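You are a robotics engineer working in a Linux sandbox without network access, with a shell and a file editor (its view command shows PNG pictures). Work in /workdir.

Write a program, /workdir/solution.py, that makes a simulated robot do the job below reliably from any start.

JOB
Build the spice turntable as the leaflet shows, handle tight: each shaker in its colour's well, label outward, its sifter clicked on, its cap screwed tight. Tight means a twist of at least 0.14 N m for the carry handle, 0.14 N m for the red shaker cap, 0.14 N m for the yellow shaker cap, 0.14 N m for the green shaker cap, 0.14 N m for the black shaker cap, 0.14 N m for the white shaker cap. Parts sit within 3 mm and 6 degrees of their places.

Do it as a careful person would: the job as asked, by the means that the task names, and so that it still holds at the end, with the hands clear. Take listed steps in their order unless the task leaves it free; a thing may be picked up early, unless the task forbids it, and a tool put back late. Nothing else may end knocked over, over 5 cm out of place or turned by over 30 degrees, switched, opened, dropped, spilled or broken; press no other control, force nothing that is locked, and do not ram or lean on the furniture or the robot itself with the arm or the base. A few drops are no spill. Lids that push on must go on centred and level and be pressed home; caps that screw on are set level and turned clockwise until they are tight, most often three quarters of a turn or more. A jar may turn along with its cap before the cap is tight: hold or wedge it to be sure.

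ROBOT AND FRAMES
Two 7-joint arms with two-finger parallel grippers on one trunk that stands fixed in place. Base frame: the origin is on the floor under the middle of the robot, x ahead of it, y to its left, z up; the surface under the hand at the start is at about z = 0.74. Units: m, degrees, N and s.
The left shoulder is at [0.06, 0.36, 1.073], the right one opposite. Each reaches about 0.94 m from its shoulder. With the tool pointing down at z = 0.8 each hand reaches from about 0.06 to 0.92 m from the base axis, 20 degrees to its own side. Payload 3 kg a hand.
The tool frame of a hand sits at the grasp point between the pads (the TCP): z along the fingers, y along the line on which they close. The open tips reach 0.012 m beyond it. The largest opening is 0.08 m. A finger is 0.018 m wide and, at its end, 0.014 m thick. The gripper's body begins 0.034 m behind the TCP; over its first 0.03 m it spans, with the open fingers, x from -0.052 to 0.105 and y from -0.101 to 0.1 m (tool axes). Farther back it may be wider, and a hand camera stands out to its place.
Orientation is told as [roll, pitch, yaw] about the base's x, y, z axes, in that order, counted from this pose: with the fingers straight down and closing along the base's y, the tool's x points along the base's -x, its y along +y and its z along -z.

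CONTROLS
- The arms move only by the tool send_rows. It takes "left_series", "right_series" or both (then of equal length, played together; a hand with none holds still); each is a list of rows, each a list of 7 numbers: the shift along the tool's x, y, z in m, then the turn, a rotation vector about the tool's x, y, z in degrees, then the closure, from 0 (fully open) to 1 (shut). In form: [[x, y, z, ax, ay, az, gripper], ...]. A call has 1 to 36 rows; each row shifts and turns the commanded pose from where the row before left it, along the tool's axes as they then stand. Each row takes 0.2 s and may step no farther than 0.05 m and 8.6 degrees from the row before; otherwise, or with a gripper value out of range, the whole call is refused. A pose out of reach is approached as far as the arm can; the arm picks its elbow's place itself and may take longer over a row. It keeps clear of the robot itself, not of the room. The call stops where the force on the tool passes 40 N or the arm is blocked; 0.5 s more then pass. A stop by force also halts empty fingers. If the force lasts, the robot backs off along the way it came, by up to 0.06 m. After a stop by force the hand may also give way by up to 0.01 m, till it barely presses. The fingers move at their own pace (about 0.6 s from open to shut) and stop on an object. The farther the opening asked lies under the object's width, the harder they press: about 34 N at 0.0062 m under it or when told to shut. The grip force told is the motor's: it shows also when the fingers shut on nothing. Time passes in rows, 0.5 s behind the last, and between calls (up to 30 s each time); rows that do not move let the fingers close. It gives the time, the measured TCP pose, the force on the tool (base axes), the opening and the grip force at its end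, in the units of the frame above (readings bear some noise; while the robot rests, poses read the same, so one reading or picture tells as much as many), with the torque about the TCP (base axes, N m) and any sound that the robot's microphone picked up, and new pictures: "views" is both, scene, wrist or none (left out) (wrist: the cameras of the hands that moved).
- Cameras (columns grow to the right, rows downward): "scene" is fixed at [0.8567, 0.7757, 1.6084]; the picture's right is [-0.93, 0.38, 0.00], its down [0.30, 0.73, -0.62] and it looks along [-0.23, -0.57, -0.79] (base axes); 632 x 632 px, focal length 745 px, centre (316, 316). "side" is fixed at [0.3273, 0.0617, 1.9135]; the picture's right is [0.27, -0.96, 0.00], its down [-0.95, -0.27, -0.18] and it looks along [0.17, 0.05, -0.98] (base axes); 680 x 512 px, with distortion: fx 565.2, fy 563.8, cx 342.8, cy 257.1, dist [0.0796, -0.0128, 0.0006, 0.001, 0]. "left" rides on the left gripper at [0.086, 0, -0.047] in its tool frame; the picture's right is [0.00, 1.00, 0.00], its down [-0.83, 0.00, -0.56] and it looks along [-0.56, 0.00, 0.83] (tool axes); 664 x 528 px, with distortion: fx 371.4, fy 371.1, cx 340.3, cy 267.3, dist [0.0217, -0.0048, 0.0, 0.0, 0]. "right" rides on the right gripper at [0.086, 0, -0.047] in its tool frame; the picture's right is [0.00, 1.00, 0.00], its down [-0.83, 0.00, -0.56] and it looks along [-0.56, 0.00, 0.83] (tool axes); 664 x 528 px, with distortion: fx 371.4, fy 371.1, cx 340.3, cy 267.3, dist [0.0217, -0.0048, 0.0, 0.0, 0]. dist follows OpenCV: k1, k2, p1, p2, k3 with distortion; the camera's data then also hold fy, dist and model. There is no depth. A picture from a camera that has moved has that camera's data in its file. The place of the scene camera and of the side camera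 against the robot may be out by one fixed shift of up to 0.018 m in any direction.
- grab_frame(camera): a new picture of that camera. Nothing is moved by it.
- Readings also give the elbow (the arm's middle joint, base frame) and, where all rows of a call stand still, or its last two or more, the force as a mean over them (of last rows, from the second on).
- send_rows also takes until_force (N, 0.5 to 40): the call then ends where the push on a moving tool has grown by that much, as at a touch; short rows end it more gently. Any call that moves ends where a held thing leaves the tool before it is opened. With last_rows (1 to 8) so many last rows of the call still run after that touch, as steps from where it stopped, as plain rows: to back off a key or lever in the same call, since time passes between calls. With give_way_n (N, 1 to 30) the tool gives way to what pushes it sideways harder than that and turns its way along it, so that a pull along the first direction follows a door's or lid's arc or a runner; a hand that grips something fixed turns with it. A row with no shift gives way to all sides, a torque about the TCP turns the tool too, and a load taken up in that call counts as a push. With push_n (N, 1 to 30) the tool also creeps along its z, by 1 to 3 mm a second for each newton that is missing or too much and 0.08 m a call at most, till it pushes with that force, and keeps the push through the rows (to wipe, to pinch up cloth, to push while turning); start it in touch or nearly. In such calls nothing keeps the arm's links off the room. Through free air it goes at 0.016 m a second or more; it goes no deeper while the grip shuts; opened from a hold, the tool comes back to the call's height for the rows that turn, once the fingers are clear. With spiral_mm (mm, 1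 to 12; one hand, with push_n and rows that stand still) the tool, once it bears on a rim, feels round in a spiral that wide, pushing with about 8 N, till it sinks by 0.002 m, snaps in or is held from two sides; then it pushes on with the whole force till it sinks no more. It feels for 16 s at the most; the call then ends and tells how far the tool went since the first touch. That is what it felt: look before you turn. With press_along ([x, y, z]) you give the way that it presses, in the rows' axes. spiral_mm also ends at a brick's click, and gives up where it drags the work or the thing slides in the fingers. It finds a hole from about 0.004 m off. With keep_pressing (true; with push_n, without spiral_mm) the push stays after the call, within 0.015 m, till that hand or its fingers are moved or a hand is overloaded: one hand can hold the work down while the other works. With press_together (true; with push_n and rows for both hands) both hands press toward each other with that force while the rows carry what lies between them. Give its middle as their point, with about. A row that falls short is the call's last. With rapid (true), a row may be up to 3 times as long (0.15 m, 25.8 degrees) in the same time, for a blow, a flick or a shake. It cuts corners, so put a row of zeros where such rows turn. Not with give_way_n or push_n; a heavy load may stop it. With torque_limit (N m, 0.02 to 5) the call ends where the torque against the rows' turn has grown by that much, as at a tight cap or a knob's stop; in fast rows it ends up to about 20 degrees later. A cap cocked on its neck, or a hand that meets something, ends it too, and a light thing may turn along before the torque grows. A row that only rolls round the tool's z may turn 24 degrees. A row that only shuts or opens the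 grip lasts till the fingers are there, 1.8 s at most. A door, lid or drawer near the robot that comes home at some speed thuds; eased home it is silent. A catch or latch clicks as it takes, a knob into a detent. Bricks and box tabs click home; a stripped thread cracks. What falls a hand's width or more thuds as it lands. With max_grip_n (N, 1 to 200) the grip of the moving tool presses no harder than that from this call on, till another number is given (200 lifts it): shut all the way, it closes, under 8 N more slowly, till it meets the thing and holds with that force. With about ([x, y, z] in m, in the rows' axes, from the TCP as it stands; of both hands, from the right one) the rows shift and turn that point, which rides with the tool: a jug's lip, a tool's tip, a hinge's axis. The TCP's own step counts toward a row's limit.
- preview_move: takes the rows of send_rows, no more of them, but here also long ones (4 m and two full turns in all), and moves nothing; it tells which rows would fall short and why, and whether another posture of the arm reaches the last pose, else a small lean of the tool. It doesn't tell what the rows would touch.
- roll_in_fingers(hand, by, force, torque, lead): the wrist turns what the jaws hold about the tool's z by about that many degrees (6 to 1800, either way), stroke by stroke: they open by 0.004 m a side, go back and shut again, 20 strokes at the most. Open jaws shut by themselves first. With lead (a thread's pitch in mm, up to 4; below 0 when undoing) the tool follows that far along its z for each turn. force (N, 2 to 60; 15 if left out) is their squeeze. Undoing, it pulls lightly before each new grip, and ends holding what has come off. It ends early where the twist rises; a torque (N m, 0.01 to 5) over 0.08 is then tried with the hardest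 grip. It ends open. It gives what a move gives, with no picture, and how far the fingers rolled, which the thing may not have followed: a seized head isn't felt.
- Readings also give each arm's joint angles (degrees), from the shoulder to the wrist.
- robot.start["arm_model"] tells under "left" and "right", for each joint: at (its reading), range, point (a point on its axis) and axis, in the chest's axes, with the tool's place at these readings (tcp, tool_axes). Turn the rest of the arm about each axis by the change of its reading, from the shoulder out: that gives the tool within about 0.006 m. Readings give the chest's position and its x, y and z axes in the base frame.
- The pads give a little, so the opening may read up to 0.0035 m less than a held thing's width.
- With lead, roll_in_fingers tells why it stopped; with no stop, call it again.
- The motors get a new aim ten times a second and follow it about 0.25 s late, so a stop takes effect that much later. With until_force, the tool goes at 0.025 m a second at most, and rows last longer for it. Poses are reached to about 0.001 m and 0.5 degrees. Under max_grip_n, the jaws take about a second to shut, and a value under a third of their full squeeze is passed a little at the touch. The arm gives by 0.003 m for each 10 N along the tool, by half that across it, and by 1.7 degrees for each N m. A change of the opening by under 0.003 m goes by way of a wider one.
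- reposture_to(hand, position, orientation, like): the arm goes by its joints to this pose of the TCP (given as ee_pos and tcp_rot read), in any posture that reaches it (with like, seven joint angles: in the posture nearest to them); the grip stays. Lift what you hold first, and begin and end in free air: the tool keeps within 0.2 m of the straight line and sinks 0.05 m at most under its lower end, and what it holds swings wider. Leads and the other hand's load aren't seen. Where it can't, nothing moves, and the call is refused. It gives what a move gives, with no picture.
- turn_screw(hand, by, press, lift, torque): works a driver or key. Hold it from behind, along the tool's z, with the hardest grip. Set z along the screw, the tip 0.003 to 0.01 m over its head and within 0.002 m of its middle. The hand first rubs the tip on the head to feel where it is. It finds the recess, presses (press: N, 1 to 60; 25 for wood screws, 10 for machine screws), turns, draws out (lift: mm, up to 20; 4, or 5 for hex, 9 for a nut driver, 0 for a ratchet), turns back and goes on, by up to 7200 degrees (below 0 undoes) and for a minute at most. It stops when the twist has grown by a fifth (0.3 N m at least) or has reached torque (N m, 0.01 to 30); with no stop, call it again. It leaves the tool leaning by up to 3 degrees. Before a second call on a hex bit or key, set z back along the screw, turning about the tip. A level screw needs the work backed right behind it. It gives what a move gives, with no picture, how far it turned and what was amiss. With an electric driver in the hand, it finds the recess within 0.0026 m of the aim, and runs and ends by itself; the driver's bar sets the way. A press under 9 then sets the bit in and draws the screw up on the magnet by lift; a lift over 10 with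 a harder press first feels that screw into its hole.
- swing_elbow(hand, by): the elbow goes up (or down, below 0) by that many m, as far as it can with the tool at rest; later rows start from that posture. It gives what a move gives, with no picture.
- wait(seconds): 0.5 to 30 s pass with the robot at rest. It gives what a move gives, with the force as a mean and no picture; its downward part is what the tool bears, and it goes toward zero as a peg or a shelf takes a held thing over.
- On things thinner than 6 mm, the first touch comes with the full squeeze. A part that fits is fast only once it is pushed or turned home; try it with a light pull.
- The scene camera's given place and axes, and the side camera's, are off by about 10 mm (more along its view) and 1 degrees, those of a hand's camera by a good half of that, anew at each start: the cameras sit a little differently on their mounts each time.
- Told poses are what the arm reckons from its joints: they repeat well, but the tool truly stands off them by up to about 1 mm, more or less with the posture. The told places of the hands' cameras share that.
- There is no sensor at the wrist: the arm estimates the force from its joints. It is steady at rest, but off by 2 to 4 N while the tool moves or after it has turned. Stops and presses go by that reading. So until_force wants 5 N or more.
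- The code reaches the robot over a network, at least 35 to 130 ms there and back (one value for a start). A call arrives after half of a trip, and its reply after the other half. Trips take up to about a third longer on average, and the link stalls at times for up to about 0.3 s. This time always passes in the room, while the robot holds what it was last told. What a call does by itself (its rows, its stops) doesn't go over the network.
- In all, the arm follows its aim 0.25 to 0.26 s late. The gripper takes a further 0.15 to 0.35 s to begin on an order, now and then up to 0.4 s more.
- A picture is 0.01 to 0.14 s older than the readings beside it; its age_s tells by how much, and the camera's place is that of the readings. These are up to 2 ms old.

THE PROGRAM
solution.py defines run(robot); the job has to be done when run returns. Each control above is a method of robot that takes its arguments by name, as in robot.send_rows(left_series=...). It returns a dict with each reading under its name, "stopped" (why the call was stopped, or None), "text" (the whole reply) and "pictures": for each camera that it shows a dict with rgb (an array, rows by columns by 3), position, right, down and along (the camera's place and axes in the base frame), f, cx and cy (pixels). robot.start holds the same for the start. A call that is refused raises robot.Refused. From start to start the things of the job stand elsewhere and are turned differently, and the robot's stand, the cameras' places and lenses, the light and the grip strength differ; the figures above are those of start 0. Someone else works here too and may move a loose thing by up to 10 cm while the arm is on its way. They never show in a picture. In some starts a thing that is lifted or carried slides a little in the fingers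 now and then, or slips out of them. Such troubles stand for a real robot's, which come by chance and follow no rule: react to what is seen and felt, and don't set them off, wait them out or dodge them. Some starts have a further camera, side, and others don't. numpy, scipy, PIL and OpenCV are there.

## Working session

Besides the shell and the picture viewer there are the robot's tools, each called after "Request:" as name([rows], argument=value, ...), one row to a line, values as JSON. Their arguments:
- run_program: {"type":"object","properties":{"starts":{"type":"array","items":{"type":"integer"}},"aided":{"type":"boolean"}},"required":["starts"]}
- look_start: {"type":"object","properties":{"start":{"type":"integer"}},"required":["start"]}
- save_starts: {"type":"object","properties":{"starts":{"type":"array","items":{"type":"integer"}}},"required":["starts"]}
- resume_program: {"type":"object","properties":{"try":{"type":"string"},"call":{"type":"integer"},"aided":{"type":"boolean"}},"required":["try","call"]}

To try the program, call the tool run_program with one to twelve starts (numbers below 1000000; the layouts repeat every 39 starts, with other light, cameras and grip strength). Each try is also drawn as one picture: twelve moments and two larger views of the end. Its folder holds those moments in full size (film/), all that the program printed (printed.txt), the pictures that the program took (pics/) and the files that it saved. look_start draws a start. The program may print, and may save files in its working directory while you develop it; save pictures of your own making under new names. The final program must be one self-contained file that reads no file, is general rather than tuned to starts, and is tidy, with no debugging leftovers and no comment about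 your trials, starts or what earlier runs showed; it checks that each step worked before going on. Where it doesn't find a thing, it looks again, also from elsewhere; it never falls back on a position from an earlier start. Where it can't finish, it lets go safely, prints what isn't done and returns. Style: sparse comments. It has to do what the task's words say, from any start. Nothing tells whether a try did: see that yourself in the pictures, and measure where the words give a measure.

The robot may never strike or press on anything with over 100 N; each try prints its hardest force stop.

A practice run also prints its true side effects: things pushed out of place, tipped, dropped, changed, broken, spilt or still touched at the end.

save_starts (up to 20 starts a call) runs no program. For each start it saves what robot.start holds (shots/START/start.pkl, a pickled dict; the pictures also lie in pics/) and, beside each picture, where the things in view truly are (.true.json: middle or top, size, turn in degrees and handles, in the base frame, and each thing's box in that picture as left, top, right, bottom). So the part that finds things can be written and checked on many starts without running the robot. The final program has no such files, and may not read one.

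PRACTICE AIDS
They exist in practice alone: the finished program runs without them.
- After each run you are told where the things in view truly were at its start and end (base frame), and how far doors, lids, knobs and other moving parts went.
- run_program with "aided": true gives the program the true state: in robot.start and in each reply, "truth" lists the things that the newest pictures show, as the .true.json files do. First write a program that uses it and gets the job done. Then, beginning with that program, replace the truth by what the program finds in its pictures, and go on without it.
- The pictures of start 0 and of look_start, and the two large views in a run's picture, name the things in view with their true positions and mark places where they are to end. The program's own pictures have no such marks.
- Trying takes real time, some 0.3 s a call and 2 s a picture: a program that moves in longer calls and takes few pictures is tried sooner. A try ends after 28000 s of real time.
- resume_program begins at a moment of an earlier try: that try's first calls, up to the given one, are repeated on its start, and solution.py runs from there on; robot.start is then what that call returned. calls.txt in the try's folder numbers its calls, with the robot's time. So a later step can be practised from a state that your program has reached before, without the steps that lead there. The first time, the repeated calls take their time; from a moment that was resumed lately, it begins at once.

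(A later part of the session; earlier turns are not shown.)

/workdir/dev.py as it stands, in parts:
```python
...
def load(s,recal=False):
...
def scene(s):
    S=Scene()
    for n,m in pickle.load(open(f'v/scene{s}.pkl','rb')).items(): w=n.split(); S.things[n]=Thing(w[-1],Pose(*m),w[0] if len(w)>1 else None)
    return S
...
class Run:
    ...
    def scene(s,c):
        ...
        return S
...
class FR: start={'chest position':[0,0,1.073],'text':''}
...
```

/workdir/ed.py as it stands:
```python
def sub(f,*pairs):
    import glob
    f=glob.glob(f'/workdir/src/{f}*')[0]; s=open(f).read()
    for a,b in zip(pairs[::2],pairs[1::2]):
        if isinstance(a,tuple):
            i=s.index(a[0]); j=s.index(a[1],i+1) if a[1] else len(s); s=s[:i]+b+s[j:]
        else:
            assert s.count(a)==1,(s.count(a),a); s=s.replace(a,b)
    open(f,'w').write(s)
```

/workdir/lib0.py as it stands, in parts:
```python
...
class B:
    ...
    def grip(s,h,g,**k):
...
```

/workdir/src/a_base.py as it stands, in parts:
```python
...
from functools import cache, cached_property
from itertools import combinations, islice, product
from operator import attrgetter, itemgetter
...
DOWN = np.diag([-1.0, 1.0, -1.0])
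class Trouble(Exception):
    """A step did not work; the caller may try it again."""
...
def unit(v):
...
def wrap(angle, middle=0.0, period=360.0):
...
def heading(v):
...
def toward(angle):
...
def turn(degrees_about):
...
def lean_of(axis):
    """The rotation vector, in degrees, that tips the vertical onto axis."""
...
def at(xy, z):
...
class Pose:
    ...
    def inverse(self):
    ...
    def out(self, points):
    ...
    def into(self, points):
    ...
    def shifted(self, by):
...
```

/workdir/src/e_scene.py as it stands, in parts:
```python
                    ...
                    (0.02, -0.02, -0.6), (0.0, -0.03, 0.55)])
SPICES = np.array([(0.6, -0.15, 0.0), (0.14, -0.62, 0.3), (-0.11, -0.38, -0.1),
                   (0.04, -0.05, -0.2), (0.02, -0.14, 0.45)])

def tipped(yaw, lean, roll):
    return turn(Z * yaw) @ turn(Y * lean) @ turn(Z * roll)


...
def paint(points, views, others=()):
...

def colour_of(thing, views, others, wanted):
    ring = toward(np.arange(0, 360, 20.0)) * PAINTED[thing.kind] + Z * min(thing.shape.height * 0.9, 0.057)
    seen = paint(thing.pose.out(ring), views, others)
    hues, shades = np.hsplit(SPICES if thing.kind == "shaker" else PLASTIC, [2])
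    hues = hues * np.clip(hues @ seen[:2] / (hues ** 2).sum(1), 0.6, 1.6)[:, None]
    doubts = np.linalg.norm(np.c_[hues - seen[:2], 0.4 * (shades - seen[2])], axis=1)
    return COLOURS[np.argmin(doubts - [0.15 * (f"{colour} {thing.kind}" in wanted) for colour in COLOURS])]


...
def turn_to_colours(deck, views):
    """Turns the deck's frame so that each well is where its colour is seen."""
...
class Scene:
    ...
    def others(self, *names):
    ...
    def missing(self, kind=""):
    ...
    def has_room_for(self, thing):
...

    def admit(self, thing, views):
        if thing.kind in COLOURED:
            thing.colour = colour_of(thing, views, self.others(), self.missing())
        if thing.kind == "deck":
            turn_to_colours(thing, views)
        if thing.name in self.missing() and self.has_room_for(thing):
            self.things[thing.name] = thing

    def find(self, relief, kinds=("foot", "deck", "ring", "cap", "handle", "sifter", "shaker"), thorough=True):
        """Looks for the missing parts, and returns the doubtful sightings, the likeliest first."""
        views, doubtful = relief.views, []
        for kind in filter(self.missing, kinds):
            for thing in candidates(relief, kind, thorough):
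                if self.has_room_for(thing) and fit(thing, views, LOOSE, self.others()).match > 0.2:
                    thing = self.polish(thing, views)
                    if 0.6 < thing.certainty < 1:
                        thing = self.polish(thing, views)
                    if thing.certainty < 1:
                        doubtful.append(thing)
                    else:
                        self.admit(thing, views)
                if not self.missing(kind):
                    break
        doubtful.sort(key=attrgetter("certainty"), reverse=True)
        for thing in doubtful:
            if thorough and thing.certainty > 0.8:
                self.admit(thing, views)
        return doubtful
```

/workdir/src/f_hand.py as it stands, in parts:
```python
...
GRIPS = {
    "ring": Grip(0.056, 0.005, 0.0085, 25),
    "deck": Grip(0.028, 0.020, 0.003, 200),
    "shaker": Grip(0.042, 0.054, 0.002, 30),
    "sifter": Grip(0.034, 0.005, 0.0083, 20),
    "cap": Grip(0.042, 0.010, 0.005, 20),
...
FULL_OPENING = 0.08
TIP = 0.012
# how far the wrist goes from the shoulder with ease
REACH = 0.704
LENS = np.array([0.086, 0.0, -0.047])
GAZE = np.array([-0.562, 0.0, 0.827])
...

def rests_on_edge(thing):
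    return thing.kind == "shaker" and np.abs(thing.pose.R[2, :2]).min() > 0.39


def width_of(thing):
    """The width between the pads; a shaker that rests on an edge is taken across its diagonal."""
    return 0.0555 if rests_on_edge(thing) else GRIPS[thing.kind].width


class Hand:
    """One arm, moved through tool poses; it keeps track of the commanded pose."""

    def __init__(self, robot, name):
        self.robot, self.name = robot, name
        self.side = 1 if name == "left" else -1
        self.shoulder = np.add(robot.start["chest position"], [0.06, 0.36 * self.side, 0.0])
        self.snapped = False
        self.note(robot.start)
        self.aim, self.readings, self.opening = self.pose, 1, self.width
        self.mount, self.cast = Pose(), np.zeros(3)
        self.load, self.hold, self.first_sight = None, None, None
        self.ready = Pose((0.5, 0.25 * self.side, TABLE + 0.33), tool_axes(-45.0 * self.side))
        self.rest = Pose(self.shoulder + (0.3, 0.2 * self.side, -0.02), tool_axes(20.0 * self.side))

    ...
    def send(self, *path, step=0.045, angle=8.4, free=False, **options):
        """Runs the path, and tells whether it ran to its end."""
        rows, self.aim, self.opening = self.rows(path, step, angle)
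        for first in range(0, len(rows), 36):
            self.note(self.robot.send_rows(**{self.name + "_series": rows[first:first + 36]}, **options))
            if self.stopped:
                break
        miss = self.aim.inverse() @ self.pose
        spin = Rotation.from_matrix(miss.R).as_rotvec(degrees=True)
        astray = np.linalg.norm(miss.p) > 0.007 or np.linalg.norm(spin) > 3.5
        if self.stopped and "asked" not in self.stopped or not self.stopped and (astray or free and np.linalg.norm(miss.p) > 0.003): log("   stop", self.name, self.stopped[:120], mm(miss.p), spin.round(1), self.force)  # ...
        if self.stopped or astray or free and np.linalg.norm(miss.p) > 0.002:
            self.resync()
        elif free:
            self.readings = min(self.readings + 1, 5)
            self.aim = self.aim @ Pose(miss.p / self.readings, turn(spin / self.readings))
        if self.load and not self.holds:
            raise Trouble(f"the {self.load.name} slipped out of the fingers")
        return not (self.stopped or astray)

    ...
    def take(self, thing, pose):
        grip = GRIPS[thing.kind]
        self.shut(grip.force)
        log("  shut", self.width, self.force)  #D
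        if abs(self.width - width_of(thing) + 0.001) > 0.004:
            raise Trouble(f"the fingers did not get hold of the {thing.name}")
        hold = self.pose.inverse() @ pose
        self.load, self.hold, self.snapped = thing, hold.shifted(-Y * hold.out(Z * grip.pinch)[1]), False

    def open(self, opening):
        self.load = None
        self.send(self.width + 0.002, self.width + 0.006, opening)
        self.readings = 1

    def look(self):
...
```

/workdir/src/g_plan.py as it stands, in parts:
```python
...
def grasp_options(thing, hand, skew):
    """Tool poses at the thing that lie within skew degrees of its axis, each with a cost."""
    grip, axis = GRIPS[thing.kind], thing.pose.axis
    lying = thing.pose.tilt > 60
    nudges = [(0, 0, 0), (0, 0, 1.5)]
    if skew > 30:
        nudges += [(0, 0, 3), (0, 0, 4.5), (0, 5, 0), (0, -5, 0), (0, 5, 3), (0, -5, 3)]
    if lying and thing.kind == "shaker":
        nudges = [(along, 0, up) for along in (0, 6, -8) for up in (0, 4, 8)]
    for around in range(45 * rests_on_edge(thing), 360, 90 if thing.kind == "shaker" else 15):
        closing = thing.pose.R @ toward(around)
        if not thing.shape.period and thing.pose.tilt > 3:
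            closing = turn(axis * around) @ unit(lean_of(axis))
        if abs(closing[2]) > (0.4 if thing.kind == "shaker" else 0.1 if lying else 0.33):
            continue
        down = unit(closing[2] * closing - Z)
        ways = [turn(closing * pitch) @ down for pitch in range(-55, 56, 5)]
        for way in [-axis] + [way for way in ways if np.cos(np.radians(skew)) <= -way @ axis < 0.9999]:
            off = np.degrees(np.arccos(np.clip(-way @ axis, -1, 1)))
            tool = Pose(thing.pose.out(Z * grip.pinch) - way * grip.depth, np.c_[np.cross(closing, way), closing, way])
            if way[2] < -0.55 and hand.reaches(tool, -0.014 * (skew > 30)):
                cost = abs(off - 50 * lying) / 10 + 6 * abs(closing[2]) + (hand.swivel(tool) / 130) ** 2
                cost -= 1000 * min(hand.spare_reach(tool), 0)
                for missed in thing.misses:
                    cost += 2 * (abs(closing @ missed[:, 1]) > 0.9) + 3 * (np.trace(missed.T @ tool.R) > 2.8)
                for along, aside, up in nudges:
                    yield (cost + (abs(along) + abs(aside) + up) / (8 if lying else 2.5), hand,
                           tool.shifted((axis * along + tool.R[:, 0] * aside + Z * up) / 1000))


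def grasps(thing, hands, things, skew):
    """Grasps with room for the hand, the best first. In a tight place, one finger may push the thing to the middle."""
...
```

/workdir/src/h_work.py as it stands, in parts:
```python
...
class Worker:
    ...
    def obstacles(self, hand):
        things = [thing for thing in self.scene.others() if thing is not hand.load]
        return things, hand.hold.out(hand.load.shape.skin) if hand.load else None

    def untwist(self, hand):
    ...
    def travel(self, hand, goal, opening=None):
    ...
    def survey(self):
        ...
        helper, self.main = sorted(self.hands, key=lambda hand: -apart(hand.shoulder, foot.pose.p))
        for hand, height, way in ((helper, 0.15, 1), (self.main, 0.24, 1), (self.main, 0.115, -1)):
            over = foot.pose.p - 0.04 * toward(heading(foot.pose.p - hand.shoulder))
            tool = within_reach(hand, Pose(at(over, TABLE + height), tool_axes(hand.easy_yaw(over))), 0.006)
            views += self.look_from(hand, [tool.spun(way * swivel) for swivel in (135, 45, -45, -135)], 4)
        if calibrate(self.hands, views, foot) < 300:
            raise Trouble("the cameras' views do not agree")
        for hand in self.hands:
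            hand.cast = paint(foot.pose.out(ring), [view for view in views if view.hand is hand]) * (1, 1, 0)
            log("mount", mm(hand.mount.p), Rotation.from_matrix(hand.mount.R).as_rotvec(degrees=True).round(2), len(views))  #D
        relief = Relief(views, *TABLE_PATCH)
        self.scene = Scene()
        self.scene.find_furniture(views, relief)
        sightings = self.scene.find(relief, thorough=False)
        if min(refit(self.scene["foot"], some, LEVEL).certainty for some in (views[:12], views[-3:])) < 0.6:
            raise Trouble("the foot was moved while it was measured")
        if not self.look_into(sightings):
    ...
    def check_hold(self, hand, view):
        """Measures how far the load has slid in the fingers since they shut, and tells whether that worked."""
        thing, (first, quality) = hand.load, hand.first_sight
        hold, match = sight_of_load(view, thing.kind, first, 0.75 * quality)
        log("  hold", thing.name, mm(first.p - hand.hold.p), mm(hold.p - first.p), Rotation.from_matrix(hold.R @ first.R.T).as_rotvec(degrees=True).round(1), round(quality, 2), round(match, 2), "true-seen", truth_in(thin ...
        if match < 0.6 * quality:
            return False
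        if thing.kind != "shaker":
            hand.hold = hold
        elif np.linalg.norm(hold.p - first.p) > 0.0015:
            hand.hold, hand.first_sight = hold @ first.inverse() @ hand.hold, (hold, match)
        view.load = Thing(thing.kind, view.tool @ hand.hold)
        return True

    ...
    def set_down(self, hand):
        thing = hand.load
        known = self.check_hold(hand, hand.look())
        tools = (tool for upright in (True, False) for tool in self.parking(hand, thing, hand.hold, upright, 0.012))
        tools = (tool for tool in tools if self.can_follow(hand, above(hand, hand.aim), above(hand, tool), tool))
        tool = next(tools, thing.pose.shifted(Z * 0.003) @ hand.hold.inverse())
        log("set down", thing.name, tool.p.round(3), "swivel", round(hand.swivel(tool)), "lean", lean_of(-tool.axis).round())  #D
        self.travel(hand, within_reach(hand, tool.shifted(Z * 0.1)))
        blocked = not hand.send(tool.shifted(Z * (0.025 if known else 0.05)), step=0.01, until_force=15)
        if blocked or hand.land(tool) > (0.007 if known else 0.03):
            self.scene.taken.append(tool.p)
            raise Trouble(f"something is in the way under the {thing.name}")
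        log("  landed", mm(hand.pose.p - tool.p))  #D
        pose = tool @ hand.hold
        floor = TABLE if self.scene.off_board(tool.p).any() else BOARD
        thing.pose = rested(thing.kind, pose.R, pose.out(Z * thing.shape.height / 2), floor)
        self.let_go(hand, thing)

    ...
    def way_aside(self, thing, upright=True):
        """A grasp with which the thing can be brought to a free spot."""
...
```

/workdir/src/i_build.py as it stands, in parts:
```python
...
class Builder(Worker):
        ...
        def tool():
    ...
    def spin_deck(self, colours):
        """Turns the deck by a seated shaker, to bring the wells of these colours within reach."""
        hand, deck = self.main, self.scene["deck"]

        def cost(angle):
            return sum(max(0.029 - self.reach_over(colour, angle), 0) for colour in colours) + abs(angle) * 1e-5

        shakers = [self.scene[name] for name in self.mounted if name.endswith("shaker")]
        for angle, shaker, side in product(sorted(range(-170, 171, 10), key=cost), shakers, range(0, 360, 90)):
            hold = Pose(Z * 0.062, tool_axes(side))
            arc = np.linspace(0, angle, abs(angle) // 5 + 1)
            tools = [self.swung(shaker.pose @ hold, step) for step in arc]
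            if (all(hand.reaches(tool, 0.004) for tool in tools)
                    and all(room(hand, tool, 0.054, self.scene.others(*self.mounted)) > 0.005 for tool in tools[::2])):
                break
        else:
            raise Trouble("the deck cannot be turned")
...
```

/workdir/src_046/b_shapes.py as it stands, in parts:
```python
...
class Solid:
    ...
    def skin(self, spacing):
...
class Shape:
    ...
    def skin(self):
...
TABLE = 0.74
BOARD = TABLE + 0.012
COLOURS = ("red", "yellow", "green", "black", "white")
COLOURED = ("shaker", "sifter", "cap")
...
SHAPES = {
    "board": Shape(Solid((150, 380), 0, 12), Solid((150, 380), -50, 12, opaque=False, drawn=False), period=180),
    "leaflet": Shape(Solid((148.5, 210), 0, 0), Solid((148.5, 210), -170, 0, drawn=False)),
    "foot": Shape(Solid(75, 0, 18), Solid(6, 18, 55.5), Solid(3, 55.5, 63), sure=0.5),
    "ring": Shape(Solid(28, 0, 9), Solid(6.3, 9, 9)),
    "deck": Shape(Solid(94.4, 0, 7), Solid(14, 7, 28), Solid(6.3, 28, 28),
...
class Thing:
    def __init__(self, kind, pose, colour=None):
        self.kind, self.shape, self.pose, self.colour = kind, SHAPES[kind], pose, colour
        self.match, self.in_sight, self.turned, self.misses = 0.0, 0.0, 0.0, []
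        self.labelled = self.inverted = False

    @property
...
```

View /workdir/v/o.png

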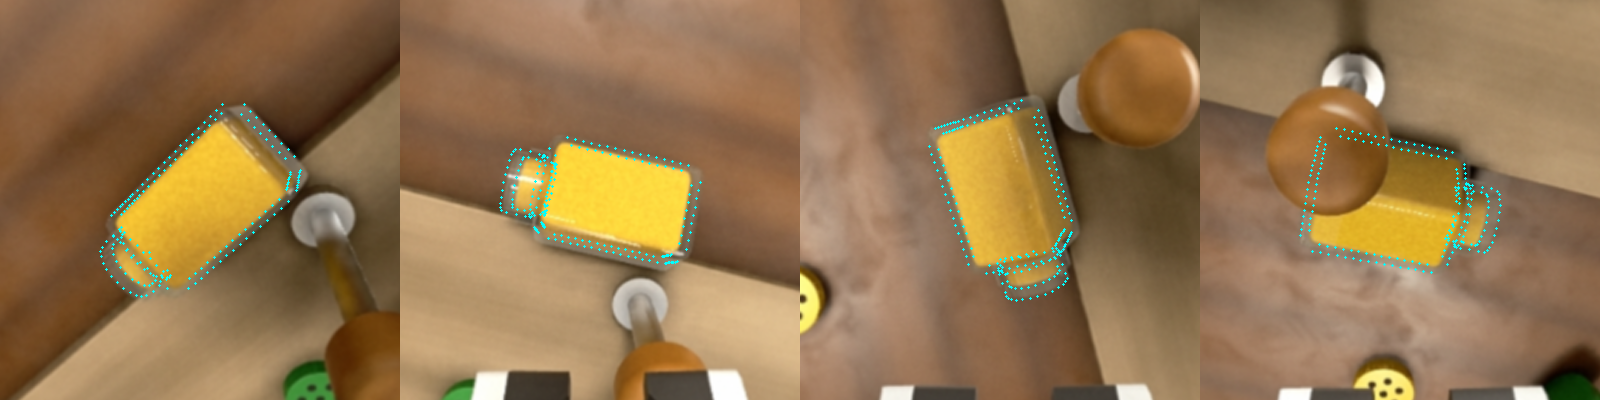

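```bash
cd /workdir && cp -r src src_052 && python3 - <<'E'
from ed import sub
sub('a_', 'combinations, islice, product', 'combinations, islice, permutations, product')
sub('b_', "        self.labelled = self.inverted = False\n", "        self.labelled, self.inverted, self.unlike = False, False, {}\n")
sub('e_', ('SPICES = np.array', '\n\ndef tipped'), '''SPICES = np.array([(0.45, -0.12, -0.15), (0.15, -0.58, 0.12), (-0.1, -0.34, -0.15),
                   (0.03, -0.05, -0.22), (0.03, -0.16, 0.36)])
''',
'def colour_of(thing, views, others, wanted):\n', 'def unlikeness(thing, views, others):\n    """For each colour, how much worse it suits the thing than the best one does."""\n',
'''    return COLOURS[np.argmin(doubts - [0.15 * (f"{colour} {thing.kind}" in wanted) for colour in COLOURS])]
''', '''    return dict(zip(COLOURS, doubts - doubts.min()))
''',
('    def admit(self', '    def find(self'), '''    def admit(self, thing, views, wanted):
        """Takes the thing for one of the wanted parts; these share out the colours as suits them best."""
        names, group = [name for name in wanted if name.endswith(thing.kind)], [thing]
        if not (self.missing(thing.kind) and self.has_room_for(thing)):
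            return
        if thing.kind == "deck":
            turn_to_colours(thing, views)
        if thing.kind in COLOURED:
            thing.unlike = unlikeness(thing, views, self.others())
            group += [self[name] for name in names if name in self.things]
            ways = (list(zip(group, way)) for way in permutations(name.split()[0] for name in names))
            pairs = min(ways, key=lambda way: sum(part.unlike[colour] for part, colour in way))
            if any(part.unlike[colour] > 0.15 for part, colour in pairs):
                return
            for name in names:
                self.things.pop(name, None)
            for part, colour in pairs:
                part.colour = colour
        self.things.update((part.name, part) for part in group)

''',
'views, doubtful = relief.views, []', 'views, wanted, doubtful = relief.views, self.missing(), []',
'''                    else:
                        self.admit(thing, views)''', '''                    else:
                        self.admit(thing, views, wanted)''',
'''0.8:
                self.admit(thing, views)''', '''0.8:
                self.admit(thing, views, wanted)''')
sub('f_', ('def rests_on_edge', 'class Hand'), '''def width_of(thing):
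    """The width between level pads; a fallen shaker may offer them two of its edges."""
    if thing.kind == "shaker" and thing.pose.tilt > 30:
        return 0.009 + 0.033 * np.abs(unit(lean_of(thing.pose.axis)) @ thing.pose.R).sum()
    return GRIPS[thing.kind].width


''',
'TIP = 0.012\n', 'TIP = 0.012\n# how far a part can slide down in the fingers without falling\nSAG = 0.035\n',
'''        self.load, self.hold, self.first_sight = None, None, None
''', '''        self.load, self.hold, self.first_sight = None, None, None
        self.held_width, self.sag = 0.0, 0.0
''',
'''        if self.load and not self.holds:
            raise Trouble(f"the {self.load.name} slipped out of the fingers")
''', '''        if self.load and (self.width < self.held_width - 0.005 or not self.holds):
            self.held_width, self.sag = self.width, SAG
            raise Trouble(f"the {self.load.name} slipped")
''',
('        if abs(self.width - width_of(thing) + 0.001)', '    def open(self'), '''        if not grip.width - 0.005 < self.width < width_of(thing) + 0.003:
            raise Trouble(f"the fingers did not get hold of the {thing.name}")
        hold = self.pose.inverse() @ pose
        if thing.kind == "shaker" and self.width < grip.width + 0.002:
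            hold = hold @ Pose(R=turn(Z * wrap(heading(hold.R[1]), 0, 90)))
        self.load, self.hold = thing, hold.shifted(-Y * hold.out(Z * grip.pinch)[1])
        self.held_width, self.sag, self.snapped = self.width, 0.0, False

''')
sub('g_', "range(45 * rests_on_edge(thing), 360, 90", "range(0, 360, 90",
"if not thing.shape.period and thing.pose.tilt > 3:", "if thing.pose.tilt > (30 if thing.shape.period else 3):")
sub('h_', "hand.cast = paint(", "hand.cast += paint(",
'''        return things, hand.hold.out(hand.load.shape.skin) if hand.load else None
''', '''        return things, hand.hold.out(hand.load.shape.skin) + Z * hand.sag if hand.load else None
''',
'''        if match < 0.6 * quality:
            return False
''', '''        if hand.sag or match < 0.6 * quality:
            hand.sag = SAG
            return False
''',
"        known = self.check_hold(hand, hand.look())\n", "        self.check_hold(hand, hand.look())\n",
"(0.025 if known else 0.05)", "(0.025 + hand.sag)",
'''> (0.007 if known else 0.03):
            self.scene.taken.append(tool.p)
''', '''> 0.007 + hand.sag:
            self.scene.taken.append(tool.p)
            hand.sag = SAG
''',
'''        pose = tool @ hand.hold
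        floor''', '''        thing.labelled &= not hand.sag and width_of(thing) < 0.046
        pose = tool @ hand.hold
        floor''')
E
grep -n "rests_on_edge\|colour_of" src/* t2b.py inject.py; cat inject.py; cat t2b.py; ls t1[0-4].py | xargs head -c 600 | head -70
```

```text
_move = Hand.move; _I = dict(rng=None, n={})
def _moved(self, *path):
    if _I['rng'] is None:
        T = {t['name']: t['centre'] for t in self.robot.start['truth']}; ring = _D['truth'].get('ring', {}).get('centre') or T.get('bearing ring')
        deck = _D['truth'].get('deck', {}).get('centre') or T.get('turntable deck')
        if not deck: return _move(self, *path)
        _I['rng'] = np.random.default_rng(int(deck[1] * 1000) + SEED); _I['kinds'] = KINDS.get(round(deck[1] * 1000), ()); log('INJECT', _I['kinds'])
    k = self.load
    if k and k.kind in _I['kinds'] and _I['n'].get(k.name, 0) < (2 if not k.colour else 1) and apart(path[-1].p, self.aim.p) > 0.06 and apart(self.aim.p, k.middle) < .06:
        _I['n'][k.name] = _I['n'].get(k.name, 0) + 1
        poses = [p for a, b in zip((self.aim,) + path, path) for p in self.between(a, b, 0.045, 8.4)]
        far = _I['rng'].uniform(0, .1); poses = [p for p in poses if apart(p.p, self.aim.p) <= far][:14] or poses[:1]
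        self.send(*poses); self.load = None; log('DROP', k.name, self.pose.p.round(3)); self.send(self.width + 0.006); self.send(0.0); self.load = k
        raise Trouble(f"the {k.name} slipped out of the fingers")
    return _move(self, *path)
Hand.move = _moved
from dev import *
runs=sys.argv[1:]
for r in runs:
    R=Run(r); t0=time.time(); ref=R.scene(0); cs=[c for c in sorted(R.v) if c<=min(R.states[0],99)][:30]; V=[R.view(c) for c in cs]
    rel=Relief(V,*TABLE_PATCH); S=Scene(); S.find_furniture(V,rel); DBG.clear(); D=S.find(rel)
    off=[(n,mm(k.middle-ref[n].middle),round(k.match,2)) for n,k in S.things.items() if n in ref.things and n not in('board','leaflet') and np.linalg.norm(k.middle-ref[n].middle)>.003]
    hints=[]
    for k in D:
        if S.missing(k.kind) and S.has_room_for(k) and all(apart(k.middle,h.middle)>.06 for h in hints): hints.append(k)
    def near(k): return next((n for n in S.missing() if n in ref.things and apart(ref[n].middle,k.middle)<.03),'?%s'%k.middle[:2].round(2))
    worst=min((k.in_sight,k.name) for k in S.others("board","leaflet"))
    print(r,round(time.time()-t0),"miss",len(S.missing()),'off',off,'hints',[(near(k),round(float(k.certainty),2)) for k in hints[max(len(S.missing())-1,0):len(S.missing())+1]],'share %.2f %s'%worst,flush=True)
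==> t10.py <==
from dev import *
r=Run('015*'); S=r.scene(336); H=HANDS
k=S['black sifter']
gs=list(islice(grasps(k,H,S.others(k.name,'white cap'),76),5)); print(len(gs))
for g in gs: print(g.hand.name,g.tool.p,lean_of(-g.tool.axis),g.opening)
V=[r.view(c) for c in r.v if c<50]; w=S['white cap']; print(w.pose.p,w.pose.tilt)
V=[v for v in V if v.shows(w.skin).mean()>.9]
mont([crop(v,w,260,zoom=2.5) for v in V][:12],6,'v/o.png')

==> t11.py <==
from dev import *
r=Run('024*'); ims=[]
for c in (534,567,970+3):
    v=r.view(c); T=v.rec['truth']; n='green cap' if c<900 else 'handle'
    k=Thing(n.split()[-1],Pose(np.array(T[n]['centre'])-Z*.01 if c<900 else (.69,.17,.811)))
    fit(k,[v],(2,2,2,.02,.02,.02)); ims.append(crop(v,k,500))
mont(ims,3,'v/o.png')

==> t12.py <==
from dev import *
rng=np.random.default_rng(0); n=bad=0; t0=time.time()
for r in ('044_start8','044_start9','044_start11','044_start12','044_start15','044_start16','044_start17','044_start19','041_start4','041_start6','041_start7','041_start10','041_start13'):
    R=Run(r); S=R.scene(0); ghost=Thing('turntable',S['foot'].pose)
    for name in PARTS[1:]:
        if name not in S.things: continue
        k=S[name]; 
        for i in range(6):
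            xy=k.middle+toward(rng.uniform(0,360))*rng.uniform(.04,.1)
            off=np.linalg.norm(S.off_board(xy))
            if 0<off<k.shape.radius+
==> t13.py <==
from dev import *
S=Run('044_start15').scene(674); h=HANDS[1]
W=Worker(FR); W.scene=S; W.can_follow=lambda *a:True; Hand.can_follow=lambda *a:True
for kind in ('cap','sifter','shaker','handle','ring'):
    for r in np.arange(.865,.94,.005):
        m=Thing(kind,rested(kind,turn(Z*10),h.shoulder+toward(8.)*r,TABLE),'white' if kind in COLOURED else None); S.things[m.name]=m
        g=next(grasps(m,[h],S.others(m.name),76),None)
        if not g: break
        w=W.way_aside(m); last=(kind,r.round(3),'pitch',round(180-g.tool.tilt),'swivel',round(h.swivel(g.tool)),'spare',h.spare_reach(g.tool).roun
==> t14.py <==
from dev import *
ims=[]
R=Run('045_start25'); S=R.scene(0); V=[R.view(c) for c in sorted(R.v) if 211<c<=225]; del S.things['ring']; p=np.array((.735,.26)); t=time.time()
D=S.find(Relief(V,p-.22,p+.22)); print(S.missing(),[(k.middle,k.certainty) for k in D[:3]],time.time()-t)
D=S.find(Relief(V,p-.118,p+.118),['ring'],True); print(S.missing(),time.time()-t)
k=S['ring']; print(k.middle,k.pose.tilt,k.match,V[-1].rec['truth']['ring'])
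for v in V[:4]: ims.append(crop(v,k,zoom=2,others=S.others('ring')))
cv2.imwrite('v/o.png',np.hstack(ims))
B=Builder(FR); B.scene=S; B.can_follow=lambda *a:True; Han
```

```bash
cd /workdir && python3 - <<'E'
from ed import sub
sub('h_', "hand.cast += paint(", "hand.cast = paint(",
'''        for hand in self.hands:
            self.travel(hand, hand.rest, FULL_OPENING)
''', '''        for hand in self.hands:
            hand.mount, hand.cast = Pose(), np.zeros(3)
            self.travel(hand, hand.rest, FULL_OPENING)
''')
E
cat > t20.py <<'E'
# can every plausible resting pose near the board's edge or the foot be taken and parked?
from dev import *
from scipy.optimize import minimize
kind=sys.argv[1]; N=int(sys.argv[2]); rng=np.random.default_rng(1); bad=0; t0=time.time(); tilted=0
scenes=[Run(r).scene(0) for r in('052_start79','052_start82','052_start84')]
for S in scenes: S.things={n:S[n] for n in('board','leaflet','foot')}
sh=SHAPES[kind]; P=np.vstack([b.skin(.002) for b in sh.bodies[:3 if kind=='handle' else 2]])-Z*sh.height/2
if kind=='shaker': P=P[np.abs(P[:,:2]).sum(1)<.0398]
com={'shaker':-.006,'handle':.005}.get(kind,0); P=P-Z*com
Hand.can_follow=lambda *a:True
for i in range(N):
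    S=scenes[i%3]; b=S['board'].pose; W=Builder(FR); W.scene=S; W.can_follow=lambda *a:True
    xy=b.out(np.array([(-.15,rng.uniform(-.38,.38),0),(rng.uniform(-.15,.13),-.38,0)][int(rng.random()<.35)]))+toward(rng.uniform(0,360))*rng.uniform(0,max(sh.radius,sh.height/2))
    R0=Rotation.random(random_state=rng).as_matrix()
    def h(w):
        Q=P@(turn([*w,0])@R0).T+at(xy,0); return (np.where((np.abs(b.into(Q))[:,:2]<(.15,.38)).all(1),BOARD,TABLE)-Q[:,2]).max()
    w=np.zeros(2)
    for step in (4,2,1,.5):
        for _ in range(40):
            c=min([w]+[w+step*toward(a+rng.uniform(0,30))[:2] for a in range(0,360,30)],key=h)
            if c is w: break
            w=c
    R=turn([*w,0])@R0
    if kind in('cap','sifter','ring') and R[2,2]<0: R=R@DOWN
    k=Thing(kind,Pose(at(xy,h(w))-R[:,2]*(sh.height/2+com),R),'white' if kind in COLOURED else None); S.things[k.name]=k
    g=W.way_aside(k) or k.pose.tilt>3 and W.way_aside(k,upright=False); tilted+=k.pose.tilt>3
    if not g: bad+=1; print(kind,'tilt %.0f'%k.pose.tilt,'roll %.0f'%wrap(heading(R[2]),0,90),'head %.0f'%heading(k.pose.axis),b.into(k.middle).round(3),'grasp' if next(grasps(k,W.hands,S.others(k.name),130),None) else 'none',flush=True)
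    del S.things[k.name]
print(kind,bad,'of',N,'tilted',tilted,round(time.time()-t0))
E
nproc; (python3 t20.py shaker 60 > v/a1.txt 2>&1 & python3 t20.py cap 60 > v/a2.txt 2>&1 & python3 t20.py sifter 60 > v/a3.txt 2>&1 & python3 t20.py handle 50 > v/a4.txt 2>&1 & python3 t20.py ring 40 > v/a5.txt 2>&1 & wait); tail -n 14 v/a[1-5].txt
```

```text
2
==> v/a1.txt <==
shaker tilt 178 roll -24 head 0 [-0.152 -0.33   0.053] none
shaker 1 of 60 tilted 56 17

==> v/a2.txt <==
cap 0 of 60 tilted 47 34

==> v/a3.txt <==
sifter 0 of 60 tilted 39 33

==> v/a4.txt <==
handle tilt 180 roll 41 head -99 [-0.145  0.12   0.069] none
handle tilt 94 roll 26 head -12 [-0.012 -0.396  0.02 ] none
handle tilt 94 roll 8 head 103 [-0.166 -0.242  0.02 ] none
handle tilt 92 roll 6 head 119 [-0.148 -0.361  0.018] none
handle tilt 95 roll -9 head -128 [-0.147  0.274  0.021] none
handle 5 of 50 tilted 50 24

==> v/a5.txt <==
ring 0 of 40 tilted 25 26
```

```bash
cd /workdir && wc -l src/* && cat src/g_plan.py
```

```text
  109 src/a_base.py
  177 src/b_shapes.py
  235 src/d_see.py
  209 src/e_scene.py
  229 src/f_hand.py
  153 src/g_plan.py
  362 src/h_work.py
  408 src/i_build.py
   46 src/z_debug.py
 1928 total
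# ---------------------------------------------------------------- planning

Grasp = namedtuple("Grasp", "hand tool opening")


def room(hand, tool, opening, things, load=None):
    """The least gap between the arm, with its load, and the things or the table."""
    body, tips = tool.out(GRIPPER_SKIN), tool.out(fingers(round(opening, 3)).skin)
    wrist = hand.wrist(tool)
    forearm = wrist + np.outer((0, 0.05, 0.1, 0.15), unit(hand.shoulder + Z * 0.1 - wrist))
    low = tips if load is None else np.vstack([tips, tool.out(load)])
    gaps = [body[:, 2].min() - TABLE - 0.002, wrist[2] - TABLE - 0.085]
    if tips[:, 2].min() < TABLE + 0.0005:
        return -1.0
    for thing in things:
        if thing.kind == "board":
            gaps.append(thing.distance(body).min() - 0.002)
            gaps.append(thing.distance(tips[tips[:, 2] < BOARD + 0.0005]).min(initial=1.0))
        elif apart(thing.middle, tool.p) < thing.shape.radius + 0.33:
            top, near = thing.skin[:, 2].max() + 0.03, thing.shape.radius + thing.shape.height + 0.03
            for points, pad in ((body, 0.002), (low, 0.0), (forearm, 0.08)):
                points = points[(points[:, 2] < top + pad) & (np.abs(points - thing.middle).max(1) < near + pad)]
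                if len(points):
                    gaps.append(thing.distance(points).min() - pad)
    return min(gaps)


def backed_off(tool, distance):
    """The tool moved upward in the plane of its pads."""
    return tool.shifted(unit(Z - tool.R[2, 1] * tool.R[:, 1]) * distance)


def grasp_options(thing, hand, skew):
    """Tool poses at the thing that lie within skew degrees of its axis, each with a cost."""
    grip, axis = GRIPS[thing.kind], thing.pose.axis
    lying = thing.pose.tilt > 60
    nudges = [(0, 0, 0), (0, 0, 1.5)]
    if skew > 30:
        nudges += [(0, 0, 3), (0, 0, 4.5), (0, 5, 0), (0, -5, 0), (0, 5, 3), (0, -5, 3)]
    if lying and thing.kind == "shaker":
        nudges = [(along, 0, up) for along in (0, 6, -8) for up in (0, 4, 8)]
    for around in range(0, 360, 90 if thing.kind == "shaker" else 15):
        closing = thing.pose.R @ toward(around)
        if thing.pose.tilt > (30 if thing.shape.period else 3):
            closing = turn(axis * around) @ unit(lean_of(axis))
        if abs(closing[2]) > (0.4 if thing.kind == "shaker" else 0.1 if lying else 0.33):
            continue
        down = unit(closing[2] * closing - Z)
        ways = [turn(closing * pitch) @ down for pitch in range(-55, 56, 5)]
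        for way in [-axis] + [way for way in ways if np.cos(np.radians(skew)) <= -way @ axis < 0.9999]:
            off = np.degrees(np.arccos(np.clip(-way @ axis, -1, 1)))
            tool = Pose(thing.pose.out(Z * grip.pinch) - way * grip.depth, np.c_[np.cross(closing, way), closing, way])
            if way[2] < -0.55 and hand.reaches(tool, -0.014 * (skew > 30)):
                cost = abs(off - 50 * lying) / 10 + 6 * abs(closing[2]) + (hand.swivel(tool) / 130) ** 2
                cost -= 1000 * min(hand.spare_reach(tool), 0)
                for missed in thing.misses:
                    cost += 2 * (abs(closing @ missed[:, 1]) > 0.9) + 3 * (np.trace(missed.T @ tool.R) > 2.8)
                for along, aside, up in nudges:
                    yield (cost + (abs(along) + abs(aside) + up) / (8 if lying else 2.5), hand,
                           tool.shifted((axis * along + tool.R[:, 0] * aside + Z * up) / 1000))


def grasps(thing, hands, things, skew):
    """Grasps with room for the hand, the best first. In a tight place, one finger may push the thing to the middle."""
    width, waiting = width_of(thing), []
    sweep = ((FULL_OPENING - width) / 2 - 0.004) * (skew > 30 and thing.kind in ("sifter", "cap"))
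    styles = [(0.005, 0)] if thing.kind == "deck" else [(0.008, 0), (0.003, 0)]
    styles += [(0.004, sweep), (0.004, -sweep)] if sweep else []
    options = sorted((option for hand in hands for option in grasp_options(thing, hand, skew)), key=itemgetter(0))
    for cost, hand, centred in options[:2500] + [(np.inf, None, None)]:
        waiting.sort(key=itemgetter(0))
        while waiting and waiting[0][0] <= cost:
            yield waiting.pop(0)[1]
        if hand is None or thing.distance(centred.out(GRIPPER_SKIN)).min() < 0.002:
            continue
        for gap, aside in styles:
            tool, opening = centred @ Pose(Y * aside), width + 2 * (gap + abs(aside))
            spare = room(hand, tool, opening, things)
            if spare > 0.001:
                spare = min(spare, room(hand, backed_off(tool, 0.03), opening, things))
            if spare > 0.001:
                tight = max(0.012 - spare, 0) + 0.008 - gap + abs(aside) / 2
                waiting.append((cost + 300 * tight, Grasp(hand, tool, opening)))
            if not -0.005 - sweep < spare < 0.012:
                break


def deliveries(hand, thing, hold, seats, things, swivel=0.0):
    """Tool poses that bring the held thing to one of the seats, the best first."""
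    def cost(tool):
        outward = abs(tool.axis @ toward(heading(tool.p - hand.shoulder)))
        return ((hand.swivel(tool) - swivel) / 130) ** 2 + 3 * outward ** 2

    tools = [seat @ hold.inverse() for seat in seats]
    for tool in sorted((tool for tool in tools if hand.reaches(tool)), key=cost):
        if room(hand, tool, width_of(thing) + 0.01, things) > 0.005:
            yield tool


def any_way_round(seat):
    return [seat.spun(angle) for angle in range(0, 360, 15)]


def free_spots(scene, thing, hands, radius):
    """Level places where the thing can be set down and taken up again, the best first."""
    board = scene["board"]
    spots = board.pose.out(np.array(list(product(np.arange(-0.29, 0.1, 0.02), np.arange(-0.38, 0.5, 0.02), [0]))))
    beyond = (np.abs(board.pose.into(spots)) - board.shape.solids[0].half)[:, :2].max(1)
    spots[:, 2] = np.where(beyond > 0, TABLE, BOARD)
    gap = np.min([other.distance(spots + Z * 0.01) for other in scene.others("board", thing.name)], axis=0)
    gap = np.minimum(gap, np.linalg.norm((spots - scene["foot"].pose.p)[:, :2], axis=1) - 0.12) - radius
    cost = np.linalg.norm(spots - thing.pose.p, axis=1) / 15 - np.minimum(gap, 0.09)
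    chosen = [thing.middle, *scene.taken]
    for i in np.argsort(cost):
        tools = [(hand, Pose(spots[i], tool_axes(hand.easy_yaw(spots[i])))) for hand in hands]
        if (gap[i] > 0.025 and abs(beyond[i]) > radius + 0.015 and all(apart(spots[i], spot) > 0.05 for spot in chosen)
                and all(hand.reaches(tool, 0.036) and apart(tool.p, hand.shoulder) > 0.36 for hand, tool in tools)):
            chosen.append(spots[i])
            yield spots[i]


def route(hand, start, goal, things, load=None):
    """A path over the top of the things."""
    def clear(path):
        poses = [pose for a, b in zip([start] + path, path) for pose in hand.between(a, b, 0.025, 14)]
        return all(room(hand, pose, hand.width, things, load) > needed for pose in poses)

    needed = min(0.015, *(room(hand, end, hand.width, things, load) - 0.002 for end in (start, goal)))
    height = max(start.p[2], goal.p[2])
    lowest = np.vstack([GRIPPER_SKIN[::5], Z * 0.015] + ([] if load is None else [load]))
    hang = max(-(lowest @ pose.R[2]).min() for pose in [start] + hand.between(start, goal, 1.0, 20))
    safe = TABLE + 0.145 + hang if apart(start.p, goal.p) > 0.1 else 0.0
    if min(start.p[2], goal.p[2]) >= safe and clear([goal]):
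        return [goal]
    for z in max(height, safe) + np.arange(0, 0.2, 0.025):
        path = [within_reach(hand, end.at_height(z)) for end in (start, goal) if z > end.p[2] + 0.001] + [goal]
        if clear(path):
            return path
    raise OutOfReach("there is no free way for the hand")


def above(hand, tool):
    return within_reach(hand, tool.at_height(TABLE + 0.21))


def within_reach(hand, tool, spare=0.0):
    for _ in range(60):
        if hand.spare_reach(tool) > spare:
            break
        tool = tool.shifted(-0.005 * toward(heading(tool.p - hand.shoulder)))
    return tool
```

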